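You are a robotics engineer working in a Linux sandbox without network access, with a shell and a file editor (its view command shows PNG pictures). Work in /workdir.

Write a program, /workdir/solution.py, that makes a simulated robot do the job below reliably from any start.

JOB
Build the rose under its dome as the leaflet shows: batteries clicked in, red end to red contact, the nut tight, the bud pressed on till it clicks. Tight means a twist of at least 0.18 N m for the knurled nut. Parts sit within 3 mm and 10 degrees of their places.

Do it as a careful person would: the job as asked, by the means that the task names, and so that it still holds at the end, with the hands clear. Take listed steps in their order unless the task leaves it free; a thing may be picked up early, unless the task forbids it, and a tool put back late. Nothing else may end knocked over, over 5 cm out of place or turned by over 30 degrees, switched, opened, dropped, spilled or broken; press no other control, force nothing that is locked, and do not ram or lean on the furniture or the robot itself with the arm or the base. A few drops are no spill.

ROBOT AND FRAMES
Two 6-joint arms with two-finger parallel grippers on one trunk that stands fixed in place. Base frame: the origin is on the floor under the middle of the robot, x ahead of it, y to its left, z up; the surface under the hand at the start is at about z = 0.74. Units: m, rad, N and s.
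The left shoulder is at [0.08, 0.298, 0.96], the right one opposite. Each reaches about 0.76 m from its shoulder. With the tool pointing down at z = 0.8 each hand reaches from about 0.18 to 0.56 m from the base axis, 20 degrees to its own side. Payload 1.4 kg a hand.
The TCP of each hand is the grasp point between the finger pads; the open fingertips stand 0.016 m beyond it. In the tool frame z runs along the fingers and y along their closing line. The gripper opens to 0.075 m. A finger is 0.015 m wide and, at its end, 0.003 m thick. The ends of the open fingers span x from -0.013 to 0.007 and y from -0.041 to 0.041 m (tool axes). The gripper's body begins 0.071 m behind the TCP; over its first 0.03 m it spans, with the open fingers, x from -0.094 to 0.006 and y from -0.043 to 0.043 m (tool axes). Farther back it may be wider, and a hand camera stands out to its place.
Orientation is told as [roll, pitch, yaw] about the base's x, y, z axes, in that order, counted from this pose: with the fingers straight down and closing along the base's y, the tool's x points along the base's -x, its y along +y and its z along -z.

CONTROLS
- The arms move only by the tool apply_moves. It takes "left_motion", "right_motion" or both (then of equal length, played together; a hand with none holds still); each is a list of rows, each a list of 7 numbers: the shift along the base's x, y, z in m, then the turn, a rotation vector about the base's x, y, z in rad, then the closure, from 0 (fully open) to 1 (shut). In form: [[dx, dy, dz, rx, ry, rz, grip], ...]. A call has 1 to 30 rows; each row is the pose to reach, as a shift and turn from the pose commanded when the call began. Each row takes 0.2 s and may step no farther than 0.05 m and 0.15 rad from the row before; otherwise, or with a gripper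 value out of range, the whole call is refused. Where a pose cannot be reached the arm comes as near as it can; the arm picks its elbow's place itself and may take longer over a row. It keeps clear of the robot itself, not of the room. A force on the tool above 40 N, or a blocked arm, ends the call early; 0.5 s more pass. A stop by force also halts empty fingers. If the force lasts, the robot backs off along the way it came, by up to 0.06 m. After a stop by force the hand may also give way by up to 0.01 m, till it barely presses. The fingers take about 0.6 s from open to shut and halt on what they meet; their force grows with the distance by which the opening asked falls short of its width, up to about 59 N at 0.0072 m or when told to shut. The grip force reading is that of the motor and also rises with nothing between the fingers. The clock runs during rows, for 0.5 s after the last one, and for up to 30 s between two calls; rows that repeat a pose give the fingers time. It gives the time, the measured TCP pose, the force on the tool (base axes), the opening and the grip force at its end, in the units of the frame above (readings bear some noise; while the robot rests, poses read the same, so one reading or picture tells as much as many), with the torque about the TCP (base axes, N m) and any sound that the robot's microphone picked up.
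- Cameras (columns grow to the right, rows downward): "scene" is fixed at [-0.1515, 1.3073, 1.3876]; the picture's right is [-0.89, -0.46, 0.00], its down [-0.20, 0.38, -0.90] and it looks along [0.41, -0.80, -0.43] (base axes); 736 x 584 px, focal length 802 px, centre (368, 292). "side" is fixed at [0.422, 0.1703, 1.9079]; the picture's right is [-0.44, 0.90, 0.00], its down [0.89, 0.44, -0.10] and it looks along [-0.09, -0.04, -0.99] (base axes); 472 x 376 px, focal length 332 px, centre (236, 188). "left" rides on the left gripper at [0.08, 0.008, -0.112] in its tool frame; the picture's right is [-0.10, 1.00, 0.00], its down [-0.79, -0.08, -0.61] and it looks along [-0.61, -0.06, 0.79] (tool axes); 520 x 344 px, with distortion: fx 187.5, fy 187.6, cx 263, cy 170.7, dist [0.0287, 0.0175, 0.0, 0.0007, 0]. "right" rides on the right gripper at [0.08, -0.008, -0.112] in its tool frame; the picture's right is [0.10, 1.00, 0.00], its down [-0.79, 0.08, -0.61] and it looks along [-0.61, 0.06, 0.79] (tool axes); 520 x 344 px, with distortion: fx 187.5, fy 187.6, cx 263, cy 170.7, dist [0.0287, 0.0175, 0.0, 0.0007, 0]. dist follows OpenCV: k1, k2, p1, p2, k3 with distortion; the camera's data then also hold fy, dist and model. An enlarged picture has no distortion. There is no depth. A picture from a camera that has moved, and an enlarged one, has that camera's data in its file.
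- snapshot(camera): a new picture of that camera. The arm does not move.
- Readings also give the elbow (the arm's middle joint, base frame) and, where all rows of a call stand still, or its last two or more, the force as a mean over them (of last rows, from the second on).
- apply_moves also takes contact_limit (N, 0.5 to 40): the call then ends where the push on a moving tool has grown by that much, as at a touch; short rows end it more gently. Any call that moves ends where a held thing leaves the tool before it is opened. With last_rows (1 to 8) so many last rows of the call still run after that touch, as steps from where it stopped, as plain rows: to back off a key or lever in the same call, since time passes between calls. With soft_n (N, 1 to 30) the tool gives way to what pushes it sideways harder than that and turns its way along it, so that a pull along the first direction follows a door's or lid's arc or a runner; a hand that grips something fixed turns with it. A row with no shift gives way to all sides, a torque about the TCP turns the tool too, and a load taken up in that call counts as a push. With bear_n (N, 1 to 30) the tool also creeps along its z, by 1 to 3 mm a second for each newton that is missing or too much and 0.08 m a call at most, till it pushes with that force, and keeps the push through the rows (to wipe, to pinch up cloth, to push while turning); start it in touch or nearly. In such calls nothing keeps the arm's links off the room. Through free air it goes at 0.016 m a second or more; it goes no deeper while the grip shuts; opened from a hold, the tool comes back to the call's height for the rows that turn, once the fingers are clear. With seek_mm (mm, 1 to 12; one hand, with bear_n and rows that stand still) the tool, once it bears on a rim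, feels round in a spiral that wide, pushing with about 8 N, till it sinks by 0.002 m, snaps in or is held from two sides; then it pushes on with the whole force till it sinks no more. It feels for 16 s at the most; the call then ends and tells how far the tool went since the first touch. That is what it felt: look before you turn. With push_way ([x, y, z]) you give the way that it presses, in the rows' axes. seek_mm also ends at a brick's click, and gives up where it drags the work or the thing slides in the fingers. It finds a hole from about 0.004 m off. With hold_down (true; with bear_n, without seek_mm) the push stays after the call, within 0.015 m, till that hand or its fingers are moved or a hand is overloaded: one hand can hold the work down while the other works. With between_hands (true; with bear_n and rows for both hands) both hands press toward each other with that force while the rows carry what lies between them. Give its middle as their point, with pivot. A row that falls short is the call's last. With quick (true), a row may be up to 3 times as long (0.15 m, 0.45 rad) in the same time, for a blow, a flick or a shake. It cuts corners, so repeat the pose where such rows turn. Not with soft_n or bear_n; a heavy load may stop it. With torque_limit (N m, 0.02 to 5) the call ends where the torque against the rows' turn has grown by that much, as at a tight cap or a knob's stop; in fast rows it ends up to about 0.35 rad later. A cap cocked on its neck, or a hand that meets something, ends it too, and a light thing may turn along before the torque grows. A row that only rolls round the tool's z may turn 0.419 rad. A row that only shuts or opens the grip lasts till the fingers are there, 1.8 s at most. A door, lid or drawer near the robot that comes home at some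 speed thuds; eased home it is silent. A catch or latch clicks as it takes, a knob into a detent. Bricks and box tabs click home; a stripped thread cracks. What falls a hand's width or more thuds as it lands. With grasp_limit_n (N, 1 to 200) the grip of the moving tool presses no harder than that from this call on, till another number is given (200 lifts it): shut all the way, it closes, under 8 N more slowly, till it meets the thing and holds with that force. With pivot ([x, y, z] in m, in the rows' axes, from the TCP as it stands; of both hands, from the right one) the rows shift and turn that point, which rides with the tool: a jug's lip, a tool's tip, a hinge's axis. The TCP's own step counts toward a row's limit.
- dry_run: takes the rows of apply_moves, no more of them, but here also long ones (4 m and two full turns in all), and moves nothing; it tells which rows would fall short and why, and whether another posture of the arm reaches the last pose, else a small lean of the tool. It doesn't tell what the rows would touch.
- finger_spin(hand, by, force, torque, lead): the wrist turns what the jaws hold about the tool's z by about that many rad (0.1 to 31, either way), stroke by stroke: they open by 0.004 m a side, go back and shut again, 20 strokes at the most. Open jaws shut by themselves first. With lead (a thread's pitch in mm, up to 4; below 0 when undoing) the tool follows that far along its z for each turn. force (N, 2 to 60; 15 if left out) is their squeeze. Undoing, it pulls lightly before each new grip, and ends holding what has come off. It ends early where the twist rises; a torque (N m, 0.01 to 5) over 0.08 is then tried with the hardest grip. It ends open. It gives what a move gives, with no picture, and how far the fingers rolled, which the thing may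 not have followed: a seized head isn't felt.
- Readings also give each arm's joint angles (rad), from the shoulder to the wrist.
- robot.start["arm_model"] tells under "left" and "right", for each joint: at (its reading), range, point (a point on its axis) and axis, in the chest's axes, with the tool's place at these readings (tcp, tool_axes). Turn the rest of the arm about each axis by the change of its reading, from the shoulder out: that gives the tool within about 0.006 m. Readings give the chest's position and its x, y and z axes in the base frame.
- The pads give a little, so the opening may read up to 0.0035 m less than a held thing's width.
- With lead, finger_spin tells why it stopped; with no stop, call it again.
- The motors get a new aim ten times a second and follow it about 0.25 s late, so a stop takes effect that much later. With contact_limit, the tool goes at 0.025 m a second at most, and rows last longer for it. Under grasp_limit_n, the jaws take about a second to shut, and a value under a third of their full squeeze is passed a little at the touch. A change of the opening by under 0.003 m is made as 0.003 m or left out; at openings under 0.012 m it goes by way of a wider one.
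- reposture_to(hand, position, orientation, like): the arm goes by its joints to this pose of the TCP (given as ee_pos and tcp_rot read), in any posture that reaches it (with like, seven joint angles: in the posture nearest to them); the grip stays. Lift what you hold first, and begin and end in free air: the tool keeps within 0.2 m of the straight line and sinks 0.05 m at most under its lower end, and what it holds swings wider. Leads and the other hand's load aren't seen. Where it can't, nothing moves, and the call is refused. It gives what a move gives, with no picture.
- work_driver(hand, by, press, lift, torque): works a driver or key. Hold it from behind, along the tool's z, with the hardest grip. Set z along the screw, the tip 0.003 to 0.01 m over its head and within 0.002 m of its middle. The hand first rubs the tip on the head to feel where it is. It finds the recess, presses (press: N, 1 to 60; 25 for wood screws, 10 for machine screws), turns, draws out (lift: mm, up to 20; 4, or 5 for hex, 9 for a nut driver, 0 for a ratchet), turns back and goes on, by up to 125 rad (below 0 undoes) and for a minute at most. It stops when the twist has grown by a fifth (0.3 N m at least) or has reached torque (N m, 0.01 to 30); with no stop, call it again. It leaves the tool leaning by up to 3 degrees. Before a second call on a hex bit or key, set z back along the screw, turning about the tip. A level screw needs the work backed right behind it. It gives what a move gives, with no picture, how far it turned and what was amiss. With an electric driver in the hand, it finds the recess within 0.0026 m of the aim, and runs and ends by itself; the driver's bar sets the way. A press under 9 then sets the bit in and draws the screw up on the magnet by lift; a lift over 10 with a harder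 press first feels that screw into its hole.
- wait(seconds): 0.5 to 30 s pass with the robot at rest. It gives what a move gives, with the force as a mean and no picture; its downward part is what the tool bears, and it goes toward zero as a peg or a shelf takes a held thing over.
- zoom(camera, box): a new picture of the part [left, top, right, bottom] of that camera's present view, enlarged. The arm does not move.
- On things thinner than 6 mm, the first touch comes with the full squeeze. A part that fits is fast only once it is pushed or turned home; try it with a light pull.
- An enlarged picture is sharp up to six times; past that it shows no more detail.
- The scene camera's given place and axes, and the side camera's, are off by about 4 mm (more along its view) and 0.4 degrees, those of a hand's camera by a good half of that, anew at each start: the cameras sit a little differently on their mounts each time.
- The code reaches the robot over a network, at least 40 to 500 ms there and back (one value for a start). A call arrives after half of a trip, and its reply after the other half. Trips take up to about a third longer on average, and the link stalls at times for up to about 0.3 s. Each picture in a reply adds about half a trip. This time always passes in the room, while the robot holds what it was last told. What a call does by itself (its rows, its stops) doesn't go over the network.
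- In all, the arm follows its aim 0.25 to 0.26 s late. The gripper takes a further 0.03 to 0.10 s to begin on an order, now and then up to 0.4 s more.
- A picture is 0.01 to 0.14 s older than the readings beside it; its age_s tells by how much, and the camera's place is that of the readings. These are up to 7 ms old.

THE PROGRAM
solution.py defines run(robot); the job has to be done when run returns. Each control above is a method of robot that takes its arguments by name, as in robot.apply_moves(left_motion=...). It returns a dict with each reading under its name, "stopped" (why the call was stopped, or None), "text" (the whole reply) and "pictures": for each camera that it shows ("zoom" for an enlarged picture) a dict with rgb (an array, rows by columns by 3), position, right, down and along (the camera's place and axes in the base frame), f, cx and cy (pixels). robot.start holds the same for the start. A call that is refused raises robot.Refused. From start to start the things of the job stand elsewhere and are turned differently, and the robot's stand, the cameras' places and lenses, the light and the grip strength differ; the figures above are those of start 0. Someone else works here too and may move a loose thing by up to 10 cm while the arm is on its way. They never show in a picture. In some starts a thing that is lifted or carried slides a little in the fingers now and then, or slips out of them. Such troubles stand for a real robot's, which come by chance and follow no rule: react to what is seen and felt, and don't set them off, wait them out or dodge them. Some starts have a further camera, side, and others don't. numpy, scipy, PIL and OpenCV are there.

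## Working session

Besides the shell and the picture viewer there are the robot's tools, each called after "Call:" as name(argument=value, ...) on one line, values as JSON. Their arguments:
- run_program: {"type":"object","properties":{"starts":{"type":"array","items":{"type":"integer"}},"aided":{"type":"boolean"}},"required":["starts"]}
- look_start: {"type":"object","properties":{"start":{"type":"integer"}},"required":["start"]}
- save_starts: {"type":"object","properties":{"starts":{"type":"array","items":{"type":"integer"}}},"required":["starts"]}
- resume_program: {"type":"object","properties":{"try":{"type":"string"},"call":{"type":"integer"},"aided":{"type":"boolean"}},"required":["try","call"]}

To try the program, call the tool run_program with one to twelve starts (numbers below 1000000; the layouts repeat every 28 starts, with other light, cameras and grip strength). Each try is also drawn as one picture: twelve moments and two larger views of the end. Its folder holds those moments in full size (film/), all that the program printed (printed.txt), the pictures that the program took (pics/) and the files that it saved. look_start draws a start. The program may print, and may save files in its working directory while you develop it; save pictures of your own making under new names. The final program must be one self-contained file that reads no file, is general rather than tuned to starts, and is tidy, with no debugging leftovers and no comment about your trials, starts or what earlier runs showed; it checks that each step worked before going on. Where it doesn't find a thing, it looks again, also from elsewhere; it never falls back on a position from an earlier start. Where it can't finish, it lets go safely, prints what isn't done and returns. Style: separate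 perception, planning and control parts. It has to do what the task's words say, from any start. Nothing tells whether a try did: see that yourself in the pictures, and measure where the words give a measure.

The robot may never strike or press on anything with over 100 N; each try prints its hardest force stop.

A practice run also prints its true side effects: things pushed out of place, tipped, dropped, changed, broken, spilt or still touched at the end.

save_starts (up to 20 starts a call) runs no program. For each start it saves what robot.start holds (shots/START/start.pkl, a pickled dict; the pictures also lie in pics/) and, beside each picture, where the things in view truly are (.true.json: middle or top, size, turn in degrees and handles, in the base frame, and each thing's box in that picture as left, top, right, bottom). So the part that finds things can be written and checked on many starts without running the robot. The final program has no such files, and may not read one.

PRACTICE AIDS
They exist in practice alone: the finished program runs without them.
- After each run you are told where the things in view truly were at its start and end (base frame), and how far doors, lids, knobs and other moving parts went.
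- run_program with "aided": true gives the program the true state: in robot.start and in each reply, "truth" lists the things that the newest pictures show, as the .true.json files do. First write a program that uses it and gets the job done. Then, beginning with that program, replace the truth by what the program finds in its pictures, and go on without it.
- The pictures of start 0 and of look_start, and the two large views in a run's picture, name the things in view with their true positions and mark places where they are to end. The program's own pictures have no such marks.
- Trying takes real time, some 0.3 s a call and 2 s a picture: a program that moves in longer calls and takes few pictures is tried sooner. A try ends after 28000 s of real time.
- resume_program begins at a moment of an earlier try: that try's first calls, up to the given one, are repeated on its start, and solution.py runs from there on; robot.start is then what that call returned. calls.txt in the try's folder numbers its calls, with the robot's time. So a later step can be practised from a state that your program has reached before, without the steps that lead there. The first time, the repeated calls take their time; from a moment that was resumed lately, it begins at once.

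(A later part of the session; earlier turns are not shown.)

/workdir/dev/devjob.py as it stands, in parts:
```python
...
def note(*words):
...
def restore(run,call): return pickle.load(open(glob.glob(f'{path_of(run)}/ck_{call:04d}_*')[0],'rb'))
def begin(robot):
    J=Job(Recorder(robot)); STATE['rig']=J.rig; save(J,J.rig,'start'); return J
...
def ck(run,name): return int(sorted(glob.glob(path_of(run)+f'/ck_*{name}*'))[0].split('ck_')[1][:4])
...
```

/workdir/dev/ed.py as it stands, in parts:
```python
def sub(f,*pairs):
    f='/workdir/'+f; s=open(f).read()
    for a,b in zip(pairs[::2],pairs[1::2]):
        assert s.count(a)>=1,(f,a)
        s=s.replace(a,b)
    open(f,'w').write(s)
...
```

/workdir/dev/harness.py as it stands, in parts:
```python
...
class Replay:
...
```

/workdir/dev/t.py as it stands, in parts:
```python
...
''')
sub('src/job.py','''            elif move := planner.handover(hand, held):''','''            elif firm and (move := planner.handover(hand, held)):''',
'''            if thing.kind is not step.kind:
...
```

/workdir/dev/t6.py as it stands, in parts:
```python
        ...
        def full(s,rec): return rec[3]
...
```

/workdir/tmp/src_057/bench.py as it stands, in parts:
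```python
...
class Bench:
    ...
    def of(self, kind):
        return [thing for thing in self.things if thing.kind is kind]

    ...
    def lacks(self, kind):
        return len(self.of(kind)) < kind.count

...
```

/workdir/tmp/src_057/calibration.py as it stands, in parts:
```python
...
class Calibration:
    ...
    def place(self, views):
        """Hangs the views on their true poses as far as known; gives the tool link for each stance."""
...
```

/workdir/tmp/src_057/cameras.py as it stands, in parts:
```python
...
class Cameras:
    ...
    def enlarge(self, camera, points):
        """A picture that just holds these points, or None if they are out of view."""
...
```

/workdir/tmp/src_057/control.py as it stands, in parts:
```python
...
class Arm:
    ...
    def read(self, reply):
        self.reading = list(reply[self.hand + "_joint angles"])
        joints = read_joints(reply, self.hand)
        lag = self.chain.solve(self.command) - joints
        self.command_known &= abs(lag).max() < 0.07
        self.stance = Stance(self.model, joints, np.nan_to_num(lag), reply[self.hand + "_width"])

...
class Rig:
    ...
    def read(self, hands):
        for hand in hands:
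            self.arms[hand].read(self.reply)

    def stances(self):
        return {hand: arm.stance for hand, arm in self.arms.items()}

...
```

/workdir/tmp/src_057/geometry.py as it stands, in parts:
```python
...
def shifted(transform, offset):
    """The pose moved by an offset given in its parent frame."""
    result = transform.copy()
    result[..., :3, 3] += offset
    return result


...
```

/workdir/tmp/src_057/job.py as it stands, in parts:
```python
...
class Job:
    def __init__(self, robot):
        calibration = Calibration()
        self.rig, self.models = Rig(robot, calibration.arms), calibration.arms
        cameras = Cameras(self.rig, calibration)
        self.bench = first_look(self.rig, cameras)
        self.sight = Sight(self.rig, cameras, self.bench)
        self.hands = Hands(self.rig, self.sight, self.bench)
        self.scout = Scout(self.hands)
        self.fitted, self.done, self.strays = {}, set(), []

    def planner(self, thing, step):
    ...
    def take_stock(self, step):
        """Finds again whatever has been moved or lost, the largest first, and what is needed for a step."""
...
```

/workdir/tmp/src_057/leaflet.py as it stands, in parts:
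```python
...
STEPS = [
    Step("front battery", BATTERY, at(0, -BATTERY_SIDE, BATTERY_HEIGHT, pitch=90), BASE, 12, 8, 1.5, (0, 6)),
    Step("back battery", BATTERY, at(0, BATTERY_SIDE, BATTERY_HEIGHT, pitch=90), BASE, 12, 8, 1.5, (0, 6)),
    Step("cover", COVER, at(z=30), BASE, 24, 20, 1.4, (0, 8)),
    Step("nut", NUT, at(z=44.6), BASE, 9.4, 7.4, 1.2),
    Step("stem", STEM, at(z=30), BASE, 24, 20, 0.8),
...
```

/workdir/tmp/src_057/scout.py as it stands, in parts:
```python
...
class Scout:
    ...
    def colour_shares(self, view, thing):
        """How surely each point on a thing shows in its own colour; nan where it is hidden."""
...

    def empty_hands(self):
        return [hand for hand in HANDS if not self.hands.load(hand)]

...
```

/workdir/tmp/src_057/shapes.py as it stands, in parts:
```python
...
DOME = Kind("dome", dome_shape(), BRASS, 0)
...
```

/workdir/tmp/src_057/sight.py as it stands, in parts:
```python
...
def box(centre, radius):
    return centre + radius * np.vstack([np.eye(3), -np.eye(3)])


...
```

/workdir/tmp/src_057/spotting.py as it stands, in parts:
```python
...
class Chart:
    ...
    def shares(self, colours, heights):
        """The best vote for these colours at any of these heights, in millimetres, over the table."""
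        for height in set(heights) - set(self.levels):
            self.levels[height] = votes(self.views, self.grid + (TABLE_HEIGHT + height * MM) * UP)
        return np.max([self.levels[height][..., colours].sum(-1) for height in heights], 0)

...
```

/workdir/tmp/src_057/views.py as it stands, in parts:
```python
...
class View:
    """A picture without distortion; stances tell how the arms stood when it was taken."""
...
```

View /workdir/tmp/a.jpg

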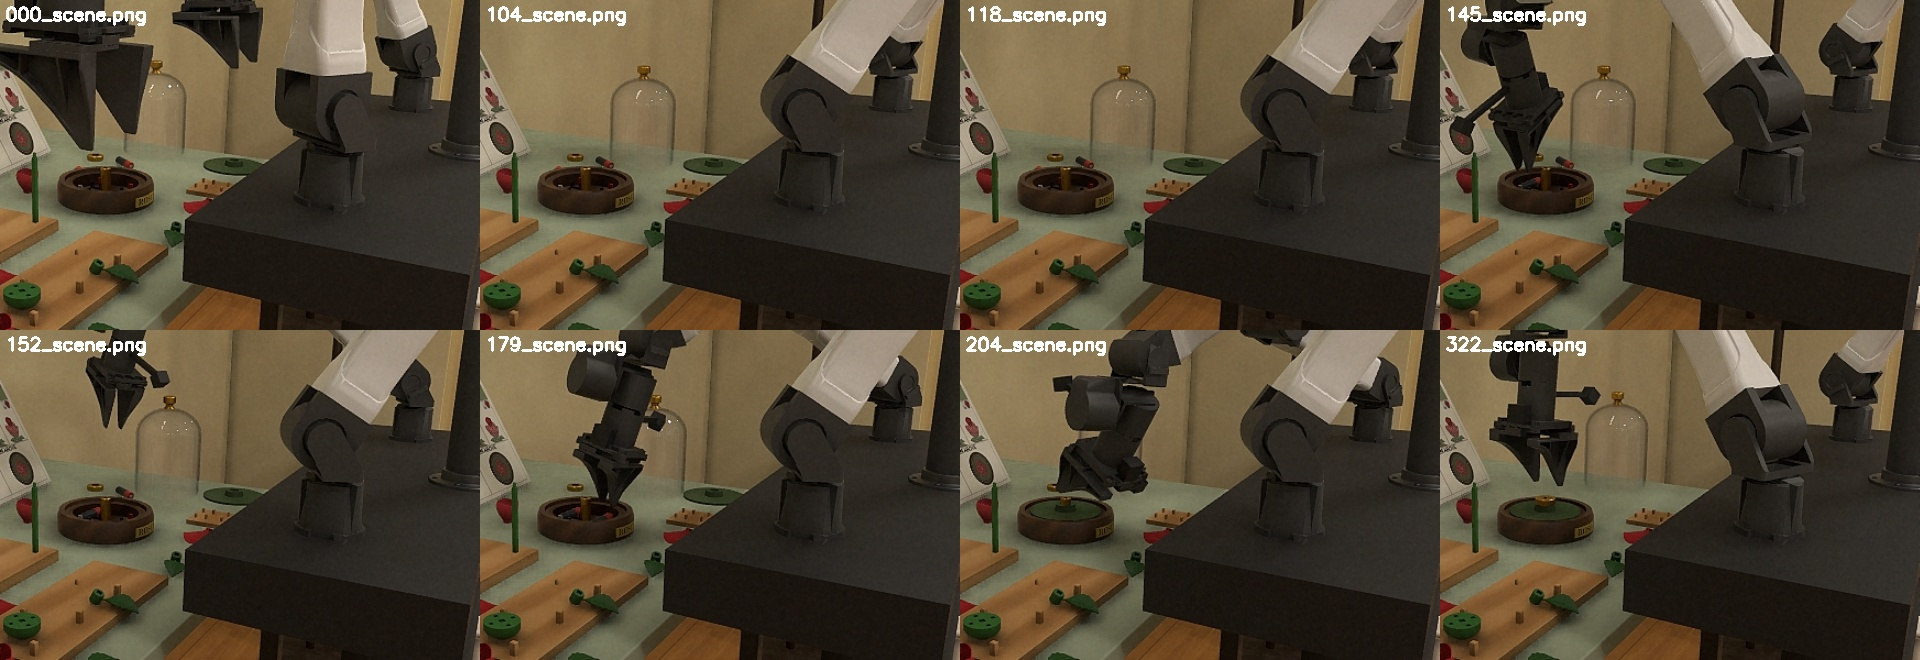

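```bash
cd /workdir; cp tmp/solution_057.py solution.py; cat src/survey.py; sed -n 1,263p src/bench.py
```

```text
import numpy as np
from geometry import *
from kinematics import *
from shapes import *
from bench import *
from planner import *

# ----------------------------------------------------------------------------
# The first round of pictures, from high above the bench.
# ----------------------------------------------------------------------------
SURVEY_POSTURES = np.array([
    [-0.18, -0.01, 1.93, 1.37, 0.99, 0.40], [-0.39, 0.69, 0.65, 1.40, 1.09, 1.48], [0.93, -0.93, 2.29, 1.19, 2.24, 1.56],
    [0.66, -0.30, 2.07, 0.85, 1.58, 0.56], [-0.46, -0.10, 1.88, 1.20, 1.01, -1.23], [-1.34, -0.21, 2.05, 0.71, 0.76, -1.86],
    [-1.09, 0.17, 1.64, 1.04, 0.91, -1.77], [-0.40, 0.80, 0.66, 1.37, 1.18, -1.84], [0.07, 0.44, 1.45, 0.91, 2.19, -1.94],
    [0.50, 0.10, 0.95, 1.39, 1.32, -1.02], [0.09, 0.44, 1.25, 1.29, 0.99, -1.61], [0.13, 0.15, 1.79, 0.50, 1.07, -0.57]])
BENCH = np.stack(np.meshgrid(np.arange(0.18, 0.81, 0.03), np.arange(-0.66, 0.76, 0.03), [TABLE_HEIGHT + 0.01]), -1).reshape(-1, 3)


def survey(rig, cameras):
    """Gives the pictures for the calibration, all pictures of the bench, and those of each hand's own fingers."""
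    whole, enlarged, fingers = [], [], {}
    for arm in rig.arms.values():
        arm.closure = 0.8
    for index, posture in enumerate(SURVEY_POSTURES):
        rig.follow({hand: [posture] for hand in HANDS})
        for hand in HANDS:
            rig.regain(hand)
            whole.append(cameras.take(hand))
            enlarged += cameras.beyond_fingers(hand)
            if index == 0:
                fingers[hand] = [whole[-1], cameras.enlarge(hand, apply(rig.arms[hand].pose, [[0, 0, 0.03], [0, 0, -0.065]]))]
    rig.follow({hand: [PARKED] for hand in HANDS})
    for camera in cameras.fixed:
        whole += [cameras.take(camera)] + cameras.tiles(camera, BENCH, 2.6)
    return whole, whole + enlarged, fingers


def calibrate(cameras, whole, views, fingers):
    """Finds the arms' errors and the cameras' places; gives how many features each hand's pictures shared."""
    calibration = cameras.calibration
    cameras.balance([view for view in views if view.camera not in HANDS or view not in whole])
    for view in whole + sum(fingers.values(), []):
        view.palette = cameras.palettes[view.camera]
    for hand in HANDS:
        calibration.seat_camera(hand, fingers[hand])
    calibration.place(whole)
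    for view in whole:
        calibration.add(view)
    return calibration.solve()


def first_look(rig, cameras):
    """Calibrates the robot and finds what is on the bench."""
    whole, views, fingers = survey(rig, cameras)
    calibration, bench = cameras.calibration, Bench()
    calibrate(cameras, whole, views, fingers)
    calibration.pin(views)
    chart = Chart(views, BENCH_LOW, BENCH_HIGH)
    bench.find_table(chart)
    calibration.level(bench.find_flat_things(chart))
    calibration.pin(views)
    chart = Chart(views, BENCH_LOW, BENCH_HIGH)
    bench.find_leaflet(calibration.points, views)
    bench.find_tall_things(chart)
    bench.find_small_parts(chart)
    for thing in bench.of(BASE) + bench.of(CALYX):
        thing.pose = spun_to_marks(thing.kind, thing.pose, best_views(views, thing.middle, thing.kind.mesh.radius, 8))
    calibration.views = calibration.features = calibration.links = []
    return bench
import itertools
import cv2
import numpy as np
from geometry import *
from shapes import *
from fitting import *
from spotting import *

# ----------------------------------------------------------------------------
# What lies where on the bench.
# ----------------------------------------------------------------------------
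BENCH_LOW, BENCH_HIGH = (0.14, -0.76), (0.88, 0.92)
ROUND, SLIGHT, ANY = [0], np.arange(-45, 46, 3) * DEG, np.arange(0, 180, 5) * DEG
# kind, its colours, the height at which they are looked for, the yaws to try
FLAT_THINGS = [(BASE, [BROWN, DARK, BRASS], 22, ROUND), (COVER, [OLIVE], 4, ROUND), (TRAY, [RED], 12, ANY),
               (NEAR_BOARD, [WOOD], 12, SLIGHT), (FAR_BOARD, [WOOD], 12, SLIGHT), (CRADLE, [WOOD], 12, ANY)]
SMALL_PARTS = {RED: [BATTERY, PETAL, LARGE_RING, SMALL_RING], GREEN: [LEAF, CALYX], PINK: [BUD], BRASS: [NUT]}
PART_HEIGHTS, BASE_LEVELS = [4, 12, 22, 34], [12, 32, 115]
UPRIGHT = [kind for kind, *_ in FLAT_THINGS] + [DOME]
SURE = 0.66


class Thing:
    """Something on the bench, in a hand or on another thing; agreement is how well pictures bore its outline out.

    A part that is built in has a place: where it belongs in the base's frame, and may have been heard to click.
    The failures are the tool poses at which picking it up has not worked, and the misfits the hands and tool poses
    with which it did not go in; the stages are the poses in which it was set down.
    """

    place, clicked, failures, misfits, stages = np.eye(4), False, (), (), ()

    def __init__(self, kind, transform, agreement=1.0):
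        self.kind, self.holder, self.local, self.agreement = kind, None, transform, agreement

    @property
    def pose(self):
        return self.local if self.holder is None else self.holder.pose @ self.local

    @pose.setter
    def pose(self, transform):
        self.local = transform if self.holder is None else inverse(self.holder.pose) @ transform

    def put_on(self, holder, transform):
        self.holder = holder
        self.pose = transform

    @property
    def shape(self):
        return self.kind.mesh, self.pose

    @property
    def points(self):
        return apply(self.pose, self.kind.mesh.points)

    @property
    def middle(self):
        return apply(self.pose, self.kind.mesh.middle)

    @property
    def top(self):
        points = self.points
        return points[points[:, 2] > points[:, 2].max() - 2 * MM].mean(0) * (1, 1, 0) + points[:, 2].max() * UP


def least_agreement(kind):
    return 0.22 if kind is DOME else 0.42


def unlikeliness(kind, transform, scenery):
    """How much it counts against a pose of a part that it hangs in the air, leans or coincides with another part."""
    return (40 * max(0, hovering(kind, transform, scenery) - 2.5 * MM) + 0.04 * min(kind.unrest(transform), 2.5)
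            + max(0, overlap(kind, transform, scenery) - 0.25))


def upright_link(transform):
    return Link(transform, spread([10 * MM, 10 * MM, 0.2 * MM], [1e-3, 1e-3, 10 * DEG]))


class Bench:
    """The table top and the things found on it."""

    def __init__(self, things=(), corners=None):
        self.things, self.corners = list(things), corners

    def of(self, kind):
        return [thing for thing in self.things if thing.kind is kind]

    def loose(self, kind):
        return [thing for thing in self.of(kind) if thing.holder is None]

    def without(self, *things):
        return Bench([thing for thing in self.things if thing not in things], self.corners)

    def lacks(self, kind):
        return len(self.of(kind)) < kind.count

    def scenery(self, spot, *without):
        """The shapes that may hide, or show behind, something at this spot."""
        return [thing.shape for thing in self.things if thing not in without
                and np.linalg.norm(thing.middle - spot) < thing.kind.mesh.radius + 0.15]

    def free_cells(self, chart, kinds):
        """The cells over the table that nothing of these kinds covers."""
        free = chart.under(self.corners)
        for thing in self.things:
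            if thing.kind in kinds and thing.holder is None:
                free &= ~chart.under(thing.points, 16 * MM if thing.kind is TRAY else 4 * MM)
        return free

    def find_table(self, chart):
        bare = cv2.morphologyEx(np.uint8(chart.shares([TABLE], [0]) > 0.5), cv2.MORPH_OPEN, np.ones((3, 3), np.uint8))
        _, labels, sizes, _ = cv2.connectedComponentsWithStats(bare)
        cells = chart.grid[labels == 1 + sizes[1:, cv2.CC_STAT_AREA].argmax()]
        self.corners = cv2.convexHull(np.float32(cells[:, :2]))[:, 0]

    def find_leaflet(self, features, views):
        """The leaning plane that holds most of the picture features, and the white stretch of it."""
        features = features[(features[:, 2] > TABLE_HEIGHT + 0.03) & (abs(features[:, 1]) < 0.65)]
        planes = np.array([at(yaw=yaw, pitch=30) for yaw in range(-60, 61)])
        depths = planes[:, :3, 0] @ (features - TABLE_HEIGHT * UP).T
        counts = np.array([(abs(row[:, None] - row) < 4 * MM).sum(1) for row in depths])
        if counts.max(initial=0) >= 10:
            index, point = np.unravel_index(counts.argmax(), counts.shape)
            heading = at(yaw=index - 60)
            edge = pose(TABLE_HEIGHT * UP) @ heading @ pose([depths[index, point] / np.cos(30 * DEG), 0, 0])
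            along = np.arange(-1, 1, 5 * MM)
            sheet_points = np.stack(np.meshgrid([0], along, np.arange(0.01, 0.29, 0.01)), -1)[:, 0]
            white = votes(views, apply(edge @ at(pitch=30), sheet_points))[..., WHITE].mean(1)
            marks = apply(inverse(edge), features[abs(depths[index] - depths[index, point]) < 4 * MM])[:, 1]
            middle = along[(np.convolve(white, np.ones(86), "same") * (abs(along[:, None] - marks) < 0.215).mean(1) ** 2).argmax()]
            self.things.append(Thing(LEAFLET, edge @ pose([0, middle, 0])))

    def find_flat_things(self, chart):
        """Gives the pose of the table that these things stand on, against where it should be."""
        found = []
        for kind, colours, height, yaws in FLAT_THINGS:
            if self.lacks(kind):
                colours = colours + [cover.kind.colour for cover in self.of(COVER) if kind is BASE and cover.holder]
                shares = chart.shares(colours, [height]) * self.free_cells(chart, [thing.kind for thing in self.things])
                transform, score = chart.footprint(kind, shares, yaws)
                if score > 0.3:
                    found.append(Thing(kind, transform))
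                    self.things.append(found[-1])
        if not found:
            return np.eye(4)
        boards = self.of(NEAR_BOARD) + self.of(FAR_BOARD)
        for board, transform in zip(boards, sorted((board.pose for board in boards), key=lambda pose: pose[0, 3])):
            board.pose = transform
        centre = pose([0.45, 0, TABLE_HEIGHT])
        table = Link(centre, spread([1e-5, 1e-5, 5 * MM], [0.01, 0.01, 1e-5]))
        chains = {thing: [table, upright_link(inverse(centre) @ thing.pose)] for thing in found}
        Fit([(view, thing.kind.mesh, links) for thing, links in chains.items()
             for view in best_views(chart.views, thing.middle, thing.kind.mesh.radius / 2, 7)],
            lambda view: view.robot).solve([9 * MM, 5 * MM, 2.5 * MM, 1.5 * MM])
        for thing, links in chains.items():
            thing.pose = centre @ links[1].pose
        return table.pose @ inverse(centre)

    def settle(self, thing, views):
        """Fits an upright thing from starts all round where it was found, as views from one side smear its footprint."""
        start, tried = thing.pose, []
        shown = best_views(views, thing.middle, thing.kind.mesh.radius / 2, 7)
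        for shift in sorted(itertools.product(*[np.linspace(-0.036, 0.036, 5)] * 2, [0]), key=np.linalg.norm):
            thing.pose = shifted(start, np.array(shift))
            link, scenery = upright_link(thing.pose), self.scenery(thing.middle, thing)
            fit = Fit([(view, thing.kind.mesh, [link]) for view in shown], lambda view: scenery + view.robot)
            tried.append((fit.solve([12 * MM, 9 * MM, 5 * MM, 2.5 * MM, 1.5 * MM]).agreement(link)[0], link.pose))
            print(np.round(shift, 3), round(tried[-1][0], 2), link.pose[:2, 3].round(3))  # dev
            if tried[-1][0] > SURE - 0.1:
                break
        thing.agreement, thing.pose = max(tried, key=lambda entry: entry[0])

    def find_tall_things(self, chart):
        """The dome is told by its knob, and the stem by its top; if that does not stand, it is looked for lying."""
        for kind, heights, foot in ((DOME, [174], 0), (STEM, [60, 90], 3)):
            if self.lacks(kind):
                shares = np.mean([chart.shares([kind.colour], [height]) for height in heights], 0)
                spot, share = chart.peak(cv2.GaussianBlur(shares, (0, 0), 0.7) * self.free_cells(chart, [LEAFLET, BASE, COVER]))
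                top = spot + heights[-1] * MM * UP
                views = best_views(chart.views, top, 0.03, 7)
                links = [upright_link(pose(spot + foot * MM * UP))]
                fit = Fit([(view, kind.mesh, links) for view in views], lambda view: self.scenery(spot) + view.robot)
                if share > 0.2 and fit.solve([5 * MM, 2.5 * MM, 1.5 * MM]).agreement(links[0])[0] > least_agreement(kind):
                    self.things.append(Thing(kind, links[0].pose))
        if self.lacks(STEM):
            free = self.free_cells(chart, [LEAFLET, BASE, LEAF, CALYX])
            spot, share = chart.likeliest(STEM, chart.shares([GREEN], PART_HEIGHTS) * free)
            self.things += filter(None, [share > 0.3 and self.identify(spot, [STEM], chart.views)])

    def identify(self, spot, kinds, views):
        """The thing of one of these kinds that suits this spot best, or None."""
        scenery = self.scenery(spot)
        views = best_views(views, spot + 15 * MM * UP, 0.04, 6, scenery)
        guesses = {kind: likely_poses(kind, spot, views, scenery) for kind in kinds if len(views) >= 2}
        tried = []
        for count in (3, 10):
            for kind, poses in guesses.items():
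                for guess in itertools.islice(poses, count):
                    transform, agreement = fit_part(kind, guess, views, scenery)
                    agreement -= unlikeliness(kind, transform, scenery)
                    tried.append(Thing(kind, grounded(kind, transform), agreement))
            tried.sort(key=lambda thing: -thing.agreement)
            if not tried or tried[0].agreement > SURE:
                break
            guesses = {thing.kind: guesses[thing.kind] for thing in tried[:5]}
        tried and print(spot[:2], [(t.kind.name, round(float(t.agreement), 2)) for t in tried[:5]])  # dev
        return tried[0] if tried and tried[0].agreement > 0.42 else None

    def drop_unseen(self, views, low, high, lost):
        """Fits the loose things within a stretch of the bench again, and strikes off those that the views speak against.

        The lost thing goes too, unless they show it.
        """
        for thing in [thing for thing in self.things if thing.holder is None and thing.kind is not LEAFLET
                      and (thing is lost or ((thing.points[:, :2] > low) & (thing.points[:, :2] < high)).all())]:
            scenery = self.scenery(thing.middle, thing)
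            shown = best_views(views, thing.middle, min(thing.kind.mesh.radius, 0.04), 6, scenery)
            if len(shown) >= 2:
                links = [upright_link(thing.pose) if thing.kind in UPRIGHT else free_link(thing.kind, thing.pose, 3 * MM, 8 * DEG)]
                fit = Fit([(view, thing.kind.mesh, links) for view in shown], lambda view: scenery + view.robot)
                agreement = fit.solve([4 * MM, 2.5 * MM, 1.5 * MM]).agreement(links[0])[0]
                agreement -= 0 if thing.kind in UPRIGHT else unlikeliness(thing.kind, links[0].pose, scenery)
                print("refit", thing.kind.name, round(agreement, 2))  # dev
                if agreement > least_agreement(thing.kind) * (1 if thing is lost else 0.75):
                    thing.pose = links[0].pose if thing is lost or agreement > SURE - 0.1 else thing.pose
                    continue
            if len(shown) >= 2 or thing is lost:
                self.things.remove(thing)

    def find_small_parts(self, chart):
        for colour, kinds in SMALL_PARTS.items():
            shares = cv2.GaussianBlur(chart.shares([colour], PART_HEIGHTS), (0, 0), 1)
            untried = np.ones(shares.shape, bool)
            while any(map(self.lacks, kinds)):
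                rest = shares * self.free_cells(chart, [LEAFLET, BASE, COVER, TRAY, STEM, *kinds])
                spot, share = chart.peak(rest * untried * (cv2.blur(rest, (3, 3)) > 0.75 * rest))
                if share < 0.15:
                    break
                untried &= ~chart.under(spot[None], 16 * MM)
                thing = self.identify(spot, list(filter(self.lacks, kinds)), chart.views)
                self.things += [thing] if thing else []
            for doubtful in [thing for thing in self.things if thing.kind in kinds and thing.agreement < SURE]:
                self.things.remove(doubtful)
                spot = np.r_[doubtful.middle[:2], TABLE_HEIGHT]
                again = self.identify(spot, list(filter(self.lacks, kinds)), chart.views) or doubtful
                self.things.append(again if again.agreement > doubtful.agreement - 0.05 else doubtful)

    def find_on_base(self, kind, chart):
        """Looks for a part that has fallen into the base, onto it or into the flower."""
        built, found = [thing for thing in self.things if thing.holder in self.things], []
        for level in BASE_LEVELS:
            shares = chart.shares([kind.colour], [level + height for height in PART_HEIGHTS[:3]])
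            shares *= chart.under(self.of(BASE)[0].points, 0.03)
            for thing in built:
                if thing.kind.colour == kind.colour and abs(thing.middle[2] - TABLE_HEIGHT - level * MM) < 0.03:
                    shares[chart.under(thing.points)] *= 0.6
            for _ in range(3):
                spot, share = chart.likeliest(kind, shares)
                shares[chart.under(spot[None], 20 * MM)] = 0
                found += filter(None, [share > 0.3 and self.identify(spot + level * MM * UP, [kind], chart.views)])
        found = [thing for thing in found if all(np.linalg.norm(thing.middle - other.middle) > 6 * MM for other in self.of(kind))]
        self.things += sorted(found, key=lambda thing: thing.agreement)[-1:]
```

```bash
cd /workdir; sed -n 1,104p runs/055_start560/calls.txt | paste -sd'|' | cut -c1-2600; cat dev/resurvey.py; cat dev/harness.py | head -80
```

```text
1 2.8 s apply_moves|2 3.9 s reposture_to|3 4.3 s snapshot|4 5.0 s zoom|5 5.7 s zoom|6 6.3 s zoom|7 7.8 s reposture_to|8 8.3 s snapshot|9 9.0 s zoom|10 9.6 s zoom|11 10.3 s zoom|12 13.7 s apply_moves|13 14.1 s snapshot|14 14.7 s zoom|15 15.3 s zoom|16 15.8 s snapshot|17 16.4 s zoom|18 17.0 s zoom|19 20.9 s apply_moves|20 21.4 s snapshot|21 21.9 s zoom|22 22.5 s zoom|23 23.1 s snapshot|24 23.8 s zoom|25 24.5 s zoom|26 28.0 s apply_moves|27 28.4 s snapshot|28 29.0 s zoom|29 29.7 s zoom|30 30.3 s snapshot|31 30.9 s zoom|32 31.4 s zoom|33 34.6 s apply_moves|34 35.0 s snapshot|35 35.6 s zoom|36 36.2 s zoom|37 36.8 s snapshot|38 37.4 s zoom|39 38.1 s zoom|40 41.2 s apply_moves|41 41.7 s snapshot|42 42.4 s zoom|43 43.1 s zoom|44 43.7 s snapshot|45 44.3 s zoom|46 45.1 s zoom|47 47.5 s apply_moves|48 47.9 s snapshot|49 48.5 s zoom|50 49.0 s zoom|51 49.7 s snapshot|52 50.2 s zoom|53 50.9 s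 zoom|54 54.0 s apply_moves|55 54.4 s snapshot|56 55.0 s zoom|57 55.6 s zoom|58 56.2 s snapshot|59 56.8 s zoom|60 57.4 s zoom|61 60.8 s apply_moves|62 61.2 s snapshot|63 61.8 s zoom|64 62.4 s zoom|65 63.0 s snapshot|66 63.6 s zoom|67 64.2 s zoom|68 68.0 s apply_moves|69 68.5 s snapshot|70 69.1 s zoom|71 69.7 s zoom|72 70.2 s snapshot|73 70.9 s zoom|74 71.5 s zoom|75 74.5 s apply_moves|76 75.1 s snapshot|77 75.7 s zoom|78 76.3 s zoom|79 76.8 s snapshot|80 77.4 s zoom|81 78.1 s zoom|82 81.2 s apply_moves|83 81.6 s snapshot|84 82.2 s zoom|85 82.8 s zoom|86 83.4 s snapshot|87 84.0 s zoom|88 84.6 s zoom|89 88.4 s apply_moves|90 88.9 s snapshot|91 89.4 s zoom|92 90.1 s zoom|93 90.8 s zoom|94 91.4 s zoom|95 92.0 s snapshot|96 92.7 s zoom|97 93.4 s zoom|98 94.0 s zoom|99 94.6 s zoom|100 95.2 s zoom|101 95.8 s zoom|102 96.5 s zoom|103 127.1 s snapshot|104 133.0 s apply_moves
"""dev: the survey with fresh code, against what was found before"""
from devjob import *
run=sys.argv[1]; f=f'/workdir/tmp/lay/J{run}.pkl'
old=pickle.load(open(f,'rb'))[0] if os.path.exists(f) else pickle.load(open(glob.glob(path_of(run)+'/ck_*_start.pkl')[0],'rb'))
t=time.time(); R=Replay(run); J=Job(R); J.rig.robot=None; pickle.dump((J,R.start['pictures']),open(f,'wb'))
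out=[]
for x in J.bench.things:
    d=min([np.linalg.norm(x.middle-o.middle) for o in old.bench.of(x.kind)],default=1)
    if d>.003 or x.agreement<.5: out.append(f'{x.kind.name} {d*1e3:.0f}mm {x.agreement:.2f}')
print(run,'%.0fs'%(time.time()-t),[x.pose[:2,3].round(3) for x in J.bench.of(LEAFLET)],'lacks',[k.name for k in {s.kind for s in STEPS} if J.bench.lacks(k)],out)
"""dev: record and replay"""
import sys; sys.path.insert(0,'/workdir/src')
import pickle,time,os,glob,cv2,traceback
import numpy as np
np.set_printoptions(precision=4,suppress=True,linewidth=200)
import copyreg,shapes,colours
copyreg.pickle(shapes.Kind,lambda k:k.name.upper().replace(' ','_'))
copyreg.pickle(colours.Palette,lambda p:(colours.Palette,(p.tint,)))
def strip(r): return {k:({c:{a:b for a,b in p.items() if a!='rgb'} for c,p in v.items()} if k=='pictures' else v) for k,v in r.items()}
class Recorder:
    def __init__(s,robot,first=0):
        s.r=robot; s.start=robot.start; s.Refused=robot.Refused; s.n=first; s.t=0; s.f=open('replies.pkl','wb'); pickle.dump((first,'start',{},strip(robot.start)),s.f)
    def __getattr__(s,name):
        if name.startswith('__'): raise AttributeError(name)
        def call(**kw):
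            try: r=getattr(s.r,name)(**kw)
            except s.Refused as e:
                s.n+=1; pickle.dump((s.n,name,kw,{'refused':str(e)}),s.f); s.f.flush(); raise
            s.n+=1; s.t=r.get('t',s.t); pickle.dump((s.n,name,kw,strip(r)),s.f); s.f.flush(); return r
        return call
def records(run):
    out=[]
    with open(f'{run}/replies.pkl','rb') as f:
        while True:
            try: out.append(pickle.load(f))
            except EOFError: return out
def path_of(run): return run if run.startswith('/') else sorted(glob.glob(f'/workdir/runs/{run}*'))[-1]
def picture_files(run,log):
    calls=[n for n,name,kw,r in log[1:] if r.get('pictures')]
    files=sorted((f for f in glob.glob(run+'/pics/*.png') if not os.path.basename(f).startswith('000_')),key=lambda f:int(os.path.basename(f).split('_')[0]))
    if len(files)!=len(calls): print('pictures',len(files),'calls',len(calls))
    return dict(zip(calls[::-1],files[::-1]))
class End(BaseException): pass
class Replay:
    class Refused(Exception): pass
    def __init__(s,run,after=None):
        s.t=0; s.run=path_of(run); s.log=records(s.run); s.files=picture_files(s.run,s.log); s.i=0 if after is None else after-s.log[0][0]; s.n=s.log[s.i][0]; s.start=s.full(s.log[s.i]); s.base=s.log[0][0]
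    def full(s,rec):
        n,name,kw,r=rec
        for c,p in (r.get('pictures') or {}).items():
            f=s.files.get(n,f'{s.run}/pics/000_{c}.png')
            if os.path.exists(f): r={**r,'pictures':{**r['pictures'],c:{**p,'rgb':cv2.imread(f)[:,:,::-1].copy()}}}
        return r
    def __getattr__(s,name):
        if name.startswith('__'): raise AttributeError(name)
        def call(**kw):
            s.i+=1
            if s.i>=len(s.log): raise End('end of record')
            rec=s.log[s.i]; s.n=rec[0]
            if rec[1]!=name or rec[2].get('camera')!=kw.get('camera'): raise End(f'call {rec[0]}: recorded {rec[1]} {rec[2].get("camera")}, asked {name} {kw.get("camera")}')
            if 'refused' in rec[3]: raise s.Refused(rec[3]['refused'])
            return s.full(rec)
        return call
```

```bash
cd /workdir; grep -l "dome is not where" runs/*/printed.txt | paste -sd' '; grep -H "moved dome\|found dome" runs/*/notes.txt | cut -c1-110 | tail -30; echo; grep -H "passed its limit" runs/04[3-9]*/printed.txt runs/05*/printed.txt | cut -c1-120; cat src/cameras.py; sed -n 1,60p src/views.py
```

```text
runs/034_start44/notes.txt:[375] moved dome 16.8 2.9
runs/052_start168/notes.txt:[191] moved dome 5.6 0.5

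runs/055_start560/printed.txt:front battery: stopped in row 16 (right hand): the force on the tool passed its limit at 4
runs/058_start560/printed.txt:stopped stopped in row 16 (right hand): the force on the tool passed its limit at 40 N (th
runs/058_start560/printed.txt:stopped in row 16 (right hand) the force on the tool passed its limit at 40 N (the reading
import numpy as np
from geometry import *
from kinematics import *
from views import *
from shapes import *

# ----------------------------------------------------------------------------
# Taking pictures.
# ----------------------------------------------------------------------------
SHARPEST_ZOOM = 6


class Cameras:
    """Takes whole and enlarged pictures."""

    def __init__(self, rig, calibration):
        self.rig, self.calibration = rig, calibration
        self.lenses = {name: View(name, picture, rig.stances()) for name, picture in rig.robot.start["pictures"].items()}
        self.fixed = [name for name in self.lenses if name not in HANDS]
        self.palettes = {}

    def balance(self, views):
        """Learns each camera's colour cast from these pictures of the bench."""
        for camera in self.lenses:
            self.palettes[camera] = Palette(table_tint([view.rgb for view in views if view.camera == camera]))
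        for view in views:
            view.palette = self.palettes[view.camera]

    def take(self, camera, box=None):
        if box is None:
            picture = self.rig.call("snapshot", camera=camera)["pictures"][camera]
        else:
            picture = self.rig.call("zoom", camera=camera, box=[float(edge) for edge in box])["pictures"]["zoom"]
        view = View(camera, picture, self.rig.stances())
        view.palette = self.palettes.get(camera)
        self.calibration.place([view])
        return view

    def lens(self, camera):
        """The camera's whole view as it stands now; only its geometry is up to date."""
        view = self.lenses[camera]
        view.stances = self.rig.stances()
        self.calibration.pin([view])
        return view

    def enlarge(self, camera, points):
        """A picture that just holds these points, or None if they are out of view."""
        lens = self.lens(camera)
        pixels = lens.project(points)
        if not lens.inside(pixels.mean(0), 4):
            return None
        low, high = np.clip([pixels.min(0), pixels.max(0)], 0, lens.size)
        span = lens.size * np.clip(((high - low) / lens.size).max() * 1.1, 1 / SHARPEST_ZOOM, 1)
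        corner = np.clip((low + high - span) / 2, 0, lens.size - span)
        return self.take(camera, [*corner, *(corner + span)])

    def beyond_fingers(self, hand):
        """The upper half of a hand camera's view, enlarged."""
        width, height = self.lenses[hand].size
        return [self.take(hand, [left, 0, left + width / 2, height / 2]) for left in (0, width / 2)]

    def tiles(self, camera, points, zoom):
        """Enlarged pictures that between them show these points."""
        lens = self.lens(camera)
        pixels = lens.project(points)
        pixels = pixels[lens.inside(pixels)]
        span, views = lens.size / zoom, []
        corners = np.stack(np.meshgrid(*np.linspace(0, lens.size - span, 16).T), -1).reshape(-1, 2)
        shown = ((pixels[:, None] >= corners) & (pixels[:, None] <= corners + span)).all(-1)
        while shown.sum(0).max(initial=0) > 0.03 * len(pixels):
            best = shown.sum(0).argmax()
            views.append(self.take(camera, [*corners[best], *(corners[best] + span)]))
            shown = shown[~shown[:, best]]
        return views
from functools import cached_property
import cv2
import numpy as np
from geometry import *
from kinematics import *
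from colours import *
from robotshape import *

# ----------------------------------------------------------------------------
# Pictures, and the uncertain poses that their cameras hang on.
# ----------------------------------------------------------------------------


class Link:
    """A pose that a fit may change, with what was believed of it before (in its own axes); rigid if no doubt is given."""

    def __init__(self, transform, covariance=None):
        self.pose = self.expected = transform
        self.covariance = self.posterior = covariance

    @classmethod
    def upright(cls, transform, covariance):
        """A link whose covariance is given in the parent's axes."""
        back = np.kron(np.eye(2), transform[:3, :3].T)
        return cls(transform, back @ covariance @ back.T)


def chained(links):
    result = np.eye(4)
    for link in links:
        result = result @ link.pose
    return result


class View:
    """A picture without distortion; stances tell how the arms stood when it was taken."""

    def __init__(self, camera, picture, stances):
        self.camera, self.stances = camera, stances
        self.rgb = np.ascontiguousarray(picture["rgb"])
        self.focal = float(picture["f"])
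        self.centre = np.array([picture["cx"], picture["cy"]]) - 0.5
        self.size = np.array(self.rgb.shape[1::-1])
        if picture.get("dist") is not None:
            flat = np.array([[self.focal, 0, self.centre[0]], [0, self.focal, self.centre[1]], [0, 0, 1]])
            lens = flat.copy()
            lens[1, 1] = picture.get("fy", self.focal)
            maps = cv2.initUndistortRectifyMap(lens, np.array(picture["dist"], float), None, flat,
                                               tuple(map(int, self.size)), cv2.CV_32FC1)
            self.rgb = cv2.remap(self.rgb, *maps, cv2.INTER_CUBIC, borderMode=cv2.BORDER_REPLICATE)
        self.given = pose(picture["position"], frame(picture["along"], picture["down"]))
        self.links = [Link(self.given)]
        self.palette = None
        self.pyramid = [cv2.GaussianBlur(self.rgb, (0, 0), 0.6)]

    @property
    def pose(self):
        return chained(self.links)

    @cached_property
```

```bash
cd /workdir; cat > tmp/belie.py <<'E'
import sys,time; sys.path.insert(0,'/workdir/dev')
from devjob import *
rng=np.random.default_rng(0)
for run in sys.argv[1:]:
    try: n=ck(run,'start'); J=restore(run,n)
    except Exception as e: print(run,e); continue
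    R=Replay(run); C=J.sight.cameras; views=[]
    i=n
    while R.log[i][1] in('zoom','snapshot'):
        rec=R.log[i]; r=R.full(rec); cam=rec[2]['camera']
        if rec[1]=='zoom':
            v=View(cam,r['pictures']['zoom'],J.rig.stances()); v.palette=C.palettes[cam]; C.calibration.place([v]); views.append(v)
        i-=1
    out=[]
    for kind in (DOME,BASE,STEM):
        for t in J.bench.of(kind):
            def share():
                res=[]
                for cam in C.fixed:
                    s=np.concatenate([J.scout.colour_shares(v,t) for v in views if v.camera==cam]); s=s[np.isfinite(s)]
                    res.append((s.mean() if len(s)>3 else np.nan,len(s)))
                return res
            own=share(); p=t.pose; mv=[]
            for a in np.arange(12)*np.pi/6:
                t.pose=shifted(p,.06*np.array([np.cos(a),np.sin(a),0])); mv.append(np.nanmin([x[0] for x in share()]+[9]))
            t.pose=p; mv=[m for m in mv if m<9]
            out.append(f'{kind.name} '+' '.join('%.2f(%d)'%x for x in own)+' moved max %.2f med %.2f'%(max(mv,default=-1),np.median(mv) if mv else -1))
    print(run,' | '.join(out),flush=True)
E
export OMP_NUM_THREADS=1; nproc; ls -d runs/04[345]_* runs/05[2346]_* | sed 's/runs\///' | xargs -P 4 -n 6 timeout 200 python3 tmp/belie.py 2>&1 | grep -v "^pictures\|Warn" | sort | cut -c1-200
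```

```text
1
043_start119 dome 0.40(57) 0.50(106) moved max 0.03 med 0.00 | base 0.74(2909) 0.50(3763) moved max 0.25 med 0.19 | stem 0.84(406) 0.53(271) moved max 0.05 med 0.00
043_start298 dome 0.47(55) 0.35(106) moved max 0.00 med 0.00 | base 0.72(3460) 0.34(5490) moved max 0.15 med 0.12 | stem 0.73(294) 0.44(262) moved max 0.00 med 0.00
043_start300 dome nan(0) 0.40(54) moved max 0.00 med 0.00 | base 0.64(2131) 0.49(2543) moved max 0.26 med 0.19 | stem 0.72(195) 0.50(280) moved max 0.00 med 0.00
043_start301 dome 0.43(55) 0.35(52) moved max 0.00 med 0.00 | base 0.65(3279) 0.51(5857) moved max 0.25 med 0.22 | stem 0.75(148) 0.32(344) moved max 0.00 med 0.00
043_start302 dome 0.32(56) 0.46(116) moved max 0.04 med 0.00 | base 0.69(2972) 0.50(4392) moved max 0.24 med 0.22 | stem 0.68(306) 0.43(260) moved max 0.01 med 0.00
043_start70 dome 0.41(55) 0.36(110) moved max 0.02 med 0.00 | base 0.70(2608) 0.64(6075) moved max 0.36 med 0.32 | stem 0.77(151) 0.53(358) moved max 0.00 med 0.00
043_start71 dome 0.39(54) 0.48(103) moved max 0.00 med 0.00 | base 0.67(2299) 0.54(5142) moved max 0.29 med 0.22 | stem 0.59(153) 0.53(284) moved max 0.00 med 0.00
043_start72 dome 0.48(56) 0.40(63) moved max 0.00 med 0.00 | base 0.69(2202) 0.21(3587) moved max 0.10 med 0.08 | stem 0.61(294) 0.17(126) moved max 0.00 med 0.00
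044_start74 dome 0.32(58) 0.23(88) moved max 0.00 med 0.00 | base 0.67(4028) 0.27(5617) moved max 0.14 med 0.11 | stem 0.61(298) 0.14(242) moved max 0.00 med 0.00
044_start76 dome nan(0) 0.54(53) moved max 0.00 med 0.00 | base 0.70(2635) 0.44(4344) moved max 0.28 med 0.16 | stem 0.79(199) 0.57(272) moved max 0.00 med 0.00
044_start79 dome 0.35(53) 0.50(102) moved max 0.03 med 0.00 | base 0.70(2507) 0.52(3259) moved max 0.24 med 0.20 | stem 0.59(146) 0.12(185) moved max 0.01 med 0.00
044_start80 dome nan(0) 0.42(50) moved max 0.02 med 0.00 | base 0.73(2636) 0.55(4070) moved max 0.28 med 0.24 | stem 0.73(396) 0.37(187) moved max 0.00 med 0.00
044_start81 dome 0.35(56) 0.52(104) moved max 0.00 med 0.00 | base 0.65(2227) 0.43(4098) moved max 0.17 med 0.15 | stem 0.53(201) 0.36(151) moved max 0.00 med 0.00
044_start82 dome 0.51(53) 0.23(7) moved max 0.01 med 0.00 | base 0.70(3872) 0.53(4922) moved max 0.27 med 0.23 | stem 0.76(311) 0.39(196) moved max 0.00 med 0.00
044_start83 dome 0.48(55) 0.50(52) moved max 0.01 med 0.00 | base 0.71(2798) 0.63(6056) moved max 0.36 med 0.31 | stem 0.66(148) 0.54(364) moved max 0.01 med 0.00
044_start84 dome 0.50(56) 0.49(102) moved max 0.00 med 0.00 | base 0.68(1941) 0.38(5638) moved max 0.16 med 0.13 | stem 0.75(148) 0.54(237) moved max 0.00 med 0.00
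045_start86 dome 0.56(35) 0.52(110) moved max 0.04 med 0.00 | base 0.71(3838) 0.45(3458) moved max 0.25 med 0.18 | stem 0.64(406) 0.37(398) moved max 0.00 med 0.00
045_start88 dome 0.37(53) 0.31(106) moved max 0.00 med 0.00 | base 0.67(1837) 0.41(2684) moved max 0.18 med 0.16 | stem 0.75(153) 0.46(182) moved max 0.05 med 0.00
045_start90 dome nan(0) 0.43(137) moved max 0.03 med 0.02 | base 0.70(1806) 0.55(2934) moved max 0.22 med 0.21 | stem 0.70(203) 0.58(401) moved max 0.00 med 0.00
045_start93 dome 0.31(59) 0.50(106) moved max 0.00 med 0.00 | base 0.72(2325) 0.52(5636) moved max 0.25 med 0.22 | stem 0.72(308) 0.62(132) moved max 0.00 med 0.00
045_start94 dome 0.40(59) 0.60(53) moved max 0.04 med 0.00 | base 0.66(2932) 0.56(5344) moved max 0.25 med 0.23 | stem 0.52(209) 0.59(364) moved max 0.03 med 0.00
045_start96 dome 0.40(56) 0.46(108) moved max 0.00 med 0.00 | base 0.72(1487) 0.66(5559) moved max 0.36 med 0.32 | stem 0.73(147) 0.67(429) moved max 0.00 med 0.00
045_start97 dome 0.50(56) 0.46(77) moved max 0.00 med 0.00 | base 0.64(3667) 0.50(2996) moved max 0.27 med 0.20 | stem 0.71(141) 0.55(288) moved max 0.00 med 0.00
045_start98 dome 0.14(8) 0.59(100) moved max 0.00 med 0.00 | base 0.76(3352) 0.40(2974) moved max 0.17 med 0.15 | stem 0.67(201) 0.42(162) moved max 0.00 med 0.00
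052_start168 dome 0.44(58) 0.56(106) moved max 0.11 med 0.00 | base 0.75(2854) 0.44(2446) moved max 0.19 med 0.14 | stem 0.75(203) 0.64(256) moved max 0.00 med 0.00
052_start169 dome 0.40(53) 0.52(117) moved max 0.07 med 0.00 | base 0.70(1130) 0.67(5159) moved max 0.35 med 0.30 | stem 0.64(308) 0.45(176) moved max 0.00 med 0.00
052_start170 dome 0.39(56) 0.38(53) moved max 0.00 med 0.00 | base 0.66(3149) 0.30(4891) moved max 0.12 med 0.10 | stem 0.54(263) 0.40(136) moved max 0.00 med 0.00
052_start173 dome 0.44(56) 0.42(55) moved max 0.02 med 0.00 | base 0.73(2188) 0.63(5384) moved max 0.35 med 0.28 | stem 0.77(148) 0.61(384) moved max 0.00 med 0.00
052_start176 dome 0.40(56) 0.36(98) moved max 0.00 med 0.00 | base 0.71(2862) 0.43(2873) moved max 0.20 med 0.17 | stem 0.56(142) 0.16(236) moved max 0.00 med 0.00
052_start177 dome 0.36(57) 0.49(84) moved max 0.28 med 0.00 | base 0.74(2640) 0.52(5074) moved max 0.24 med 0.23 | stem 0.83(155) 0.30(188) moved max 0.00 med 0.00
052_start178 dome 0.35(57) 0.49(77) moved max 0.17 med 0.00 | base 0.71(3452) 0.49(4962) moved max 0.24 med 0.23 | stem 0.59(219) 0.28(295) moved max 0.01 med 0.00
052_start180 dome 0.40(57) 0.41(88) moved max 0.00 med 0.00 | base 0.72(1220) 0.63(4746) moved max 0.34 med 0.28 | stem 0.78(150) 0.55(555) moved max 0.00 med 0.00
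053_start182 dome nan(0) 0.43(98) moved max 0.01 med 0.00 | base 0.73(3628) 0.53(6039) moved max 0.27 med 0.25 | stem 0.68(406) 0.32(360) moved max 0.00 med 0.00
053_start183 dome 0.29(60) 0.49(77) moved max 0.00 med 0.00 | base 0.60(1888) 0.47(4552) moved max 0.22 med 0.19 | stem 0.28(139) 0.46(182) moved max 0.00 med 0.00
053_start184 dome nan(0) 0.49(28) moved max 0.00 med 0.00 | base 0.70(3342) 0.48(5018) moved max 0.24 med 0.18 | stem 0.78(406) 0.50(401) moved max 0.00 med 0.00
053_start185 dome 0.31(54) 0.47(102) moved max 0.02 med 0.00 | base 0.63(2761) 0.55(4503) moved max 0.30 med 0.26 | stem 0.69(310) 0.41(262) moved max 0.00 med 0.00
053_start186 dome 0.38(54) 0.43(106) moved max 0.03 med 0.00 | base 0.73(1940) 0.49(2986) moved max 0.22 med 0.20 | stem 0.64(153) 0.33(177) moved max 0.00 med 0.00
053_start188 dome 0.61(35) 0.53(102) moved max 0.03 med 0.00 | base 0.73(3198) 0.45(4031) moved max 0.19 med 0.16 | stem 0.77(406) 0.39(175) moved max 0.00 med 0.00
053_start189 dome nan(0) 0.42(98) moved max 0.02 med 0.00 | base 0.63(3494) 0.52(4751) moved max 0.29 med 0.27 | stem 0.67(203) 0.03(12) moved max 0.00 med 0.00
053_start190 dome nan(0) 0.48(104) moved max 0.02 med 0.00 | base 0.72(3512) 0.40(6667) moved max 0.20 med 0.17 | stem 0.56(410) 0.37(525) moved max 0.00 med 0.00
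054_start191 dome 0.41(54) 0.48(156) moved max 0.19 med 0.00 | base 0.70(3078) 0.30(4129) moved max 0.13 med 0.09 | stem 0.72(374) 0.52(274) moved max 0.00 med 0.00
054_start192 dome nan(0) 0.45(106) moved max 0.03 med 0.01 | base 0.66(1466) 0.43(5530) moved max 0.18 med 0.16 | stem 0.66(203) 0.25(173) moved max 0.00 med 0.00
054_start193 dome 0.38(55) 0.46(102) moved max 0.00 med 0.00 | base 0.71(3466) 0.41(4960) moved max 0.18 med 0.15 | stem 0.63(406) 0.50(262) moved max 0.00 med 0.00
054_start194 dome 0.36(53) 0.43(56) moved max 0.04 med 0.00 | base 0.71(2234) 0.65(6179) moved max 0.39 med 0.31 | stem 0.78(306) 0.55(496) moved max 0.00 med 0.00
054_start197 dome 0.43(53) 0.51(104) moved max 0.02 med 0.00 | base 0.71(1273) 0.68(2886) moved max 0.37 med 0.29 | stem 0.76(155) 0.53(223) moved max 0.00 med 0.00
054_start213 dome 0.47(56) 0.48(104) moved max 0.01 med 0.00 | base 0.67(2133) 0.43(5486) moved max 0.21 med 0.17 | stem 0.69(259) 0.60(139) moved max 0.00 med 0.00
056_start703 dome 0.58(20) 0.53(150) moved max 0.03 med 0.00 | base 0.69(1962) 0.46(6203) moved max 0.27 med 0.21 | stem 0.89(279) 0.28(181) moved max 0.00 med 0.00
056_start704 dome 0.54(34) 0.29(104) moved max 0.00 med 0.00 | base 0.73(3822) 0.41(2828) moved max 0.20 med 0.16 | stem 0.71(378) 0.38(168) moved max 0.04 med 0.00
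056_start707 dome 0.08(14) 0.41(58) moved max 0.05 med 0.00 | base 0.70(2327) 0.43(5398) moved max 0.21 med 0.18 | stem 0.59(386) 0.52(138) moved max 0.07 med 0.00
056_start711 dome nan(0) 0.24(59) moved max 0.00 med 0.00 | base 0.72(1572) 0.46(6860) moved max 0.23 med 0.19 | stem 0.62(203) 0.43(300) moved max 0.00 med 0.00
056_start713 dome nan(0) 0.44(100) moved max 0.09 med 0.01 | base 0.73(2719) 0.53(3748) moved max 0.32 med 0.26 | stem 0.76(200) 0.35(215) moved max 0.01 med 0.00
056_start714 dome 0.44(56) 0.38(104) moved max 0.00 med 0.00 | base 0.69(3526) 0.40(5116) moved max 0.18 med 0.14 | stem 0.71(406) 0.53(326) moved max 0.00 med 0.00
056_start719 dome 0.44(56) 0.49(108) moved max 0.00 med 0.00 | base 0.68(2499) 0.40(4673) moved max 0.16 med 0.13 | stem 0.64(245) 0.57(272) moved max 0.00 med 0.00
056_start727 dome 0.38(55) 0.39(49) moved max 0.01 med 0.00 | base 0.73(2086) 0.51(5658) moved max 0.29 med 0.22 | stem 0.65(147) 0.26(384) moved max 0.02 med 0.00
```

```bash
cd /workdir; python3 - <<'E'
import sys; sys.path.insert(0,'dev')
from ed import *
sub('src/scout.py','''    def empty_hands(self):
''','''    def gone(self, thing):
        """Whether a fixed camera that has a thing's place in view does not show its colour there."""
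        views = filter(None, [self.cameras.enlarge(camera, box(thing.top, 0.1)) for camera in self.cameras.fixed])
        shown = [shares[np.isfinite(shares)] for shares in (self.colour_shares(view, thing) for view in views)]
        note("gone?", *["%.2f(%d)" % (shares.sum() / max(1, len(shares)), len(shares)) for shares in shown])  # dev
        return any(len(shares) > 20 and shares.mean() < 0.15 for shares in shown)

    def empty_hands(self):
''')
sub('src/job.py','''        self.fitted, self.done, self.strays = {}, set(), []
''','''        self.fitted, self.done = {}, set()
        self.strays = list(filter(self.scout.gone, self.bench.of(DOME)))
''')
E
cat > solution.py <<'E'
import sys; sys.path.insert(0,'/workdir/dev')
from devjob import *
def run(robot):
    J=begin(robot); d=J.bench.of(DOME)[0]; print(d.middle, 'strays',[t.kind.name for t in J.strays]); J.scout.gone(d)
    J.take_stock(STEPS[0]); d=J.bench.of(DOME)[0]; print(d.middle, J.scout.gone(d), J.rig.time, [k.name for k in {s.kind for s in STEPS} if J.bench.lacks(k)]); print(open('notes.txt').read()[-900:])
E
grep -n "^def box" -A6 src/*.py
```

```text
src/sight.py:53:def box(centre, radius):
src/sight.py-54-    return centre + radius * np.vstack([np.eye(3), -np.eye(3)])
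src/sight.py-55-
src/sight.py-56-
src/sight.py-57-def hole_spin(view, base):
src/sight.py-58-    """The angle by which the dark, square hole in the base's post shows turned against the base's pose; 0 if it is unclear."""
src/sight.py-59-    across = np.arange(-6, 6.1, 0.25)
```

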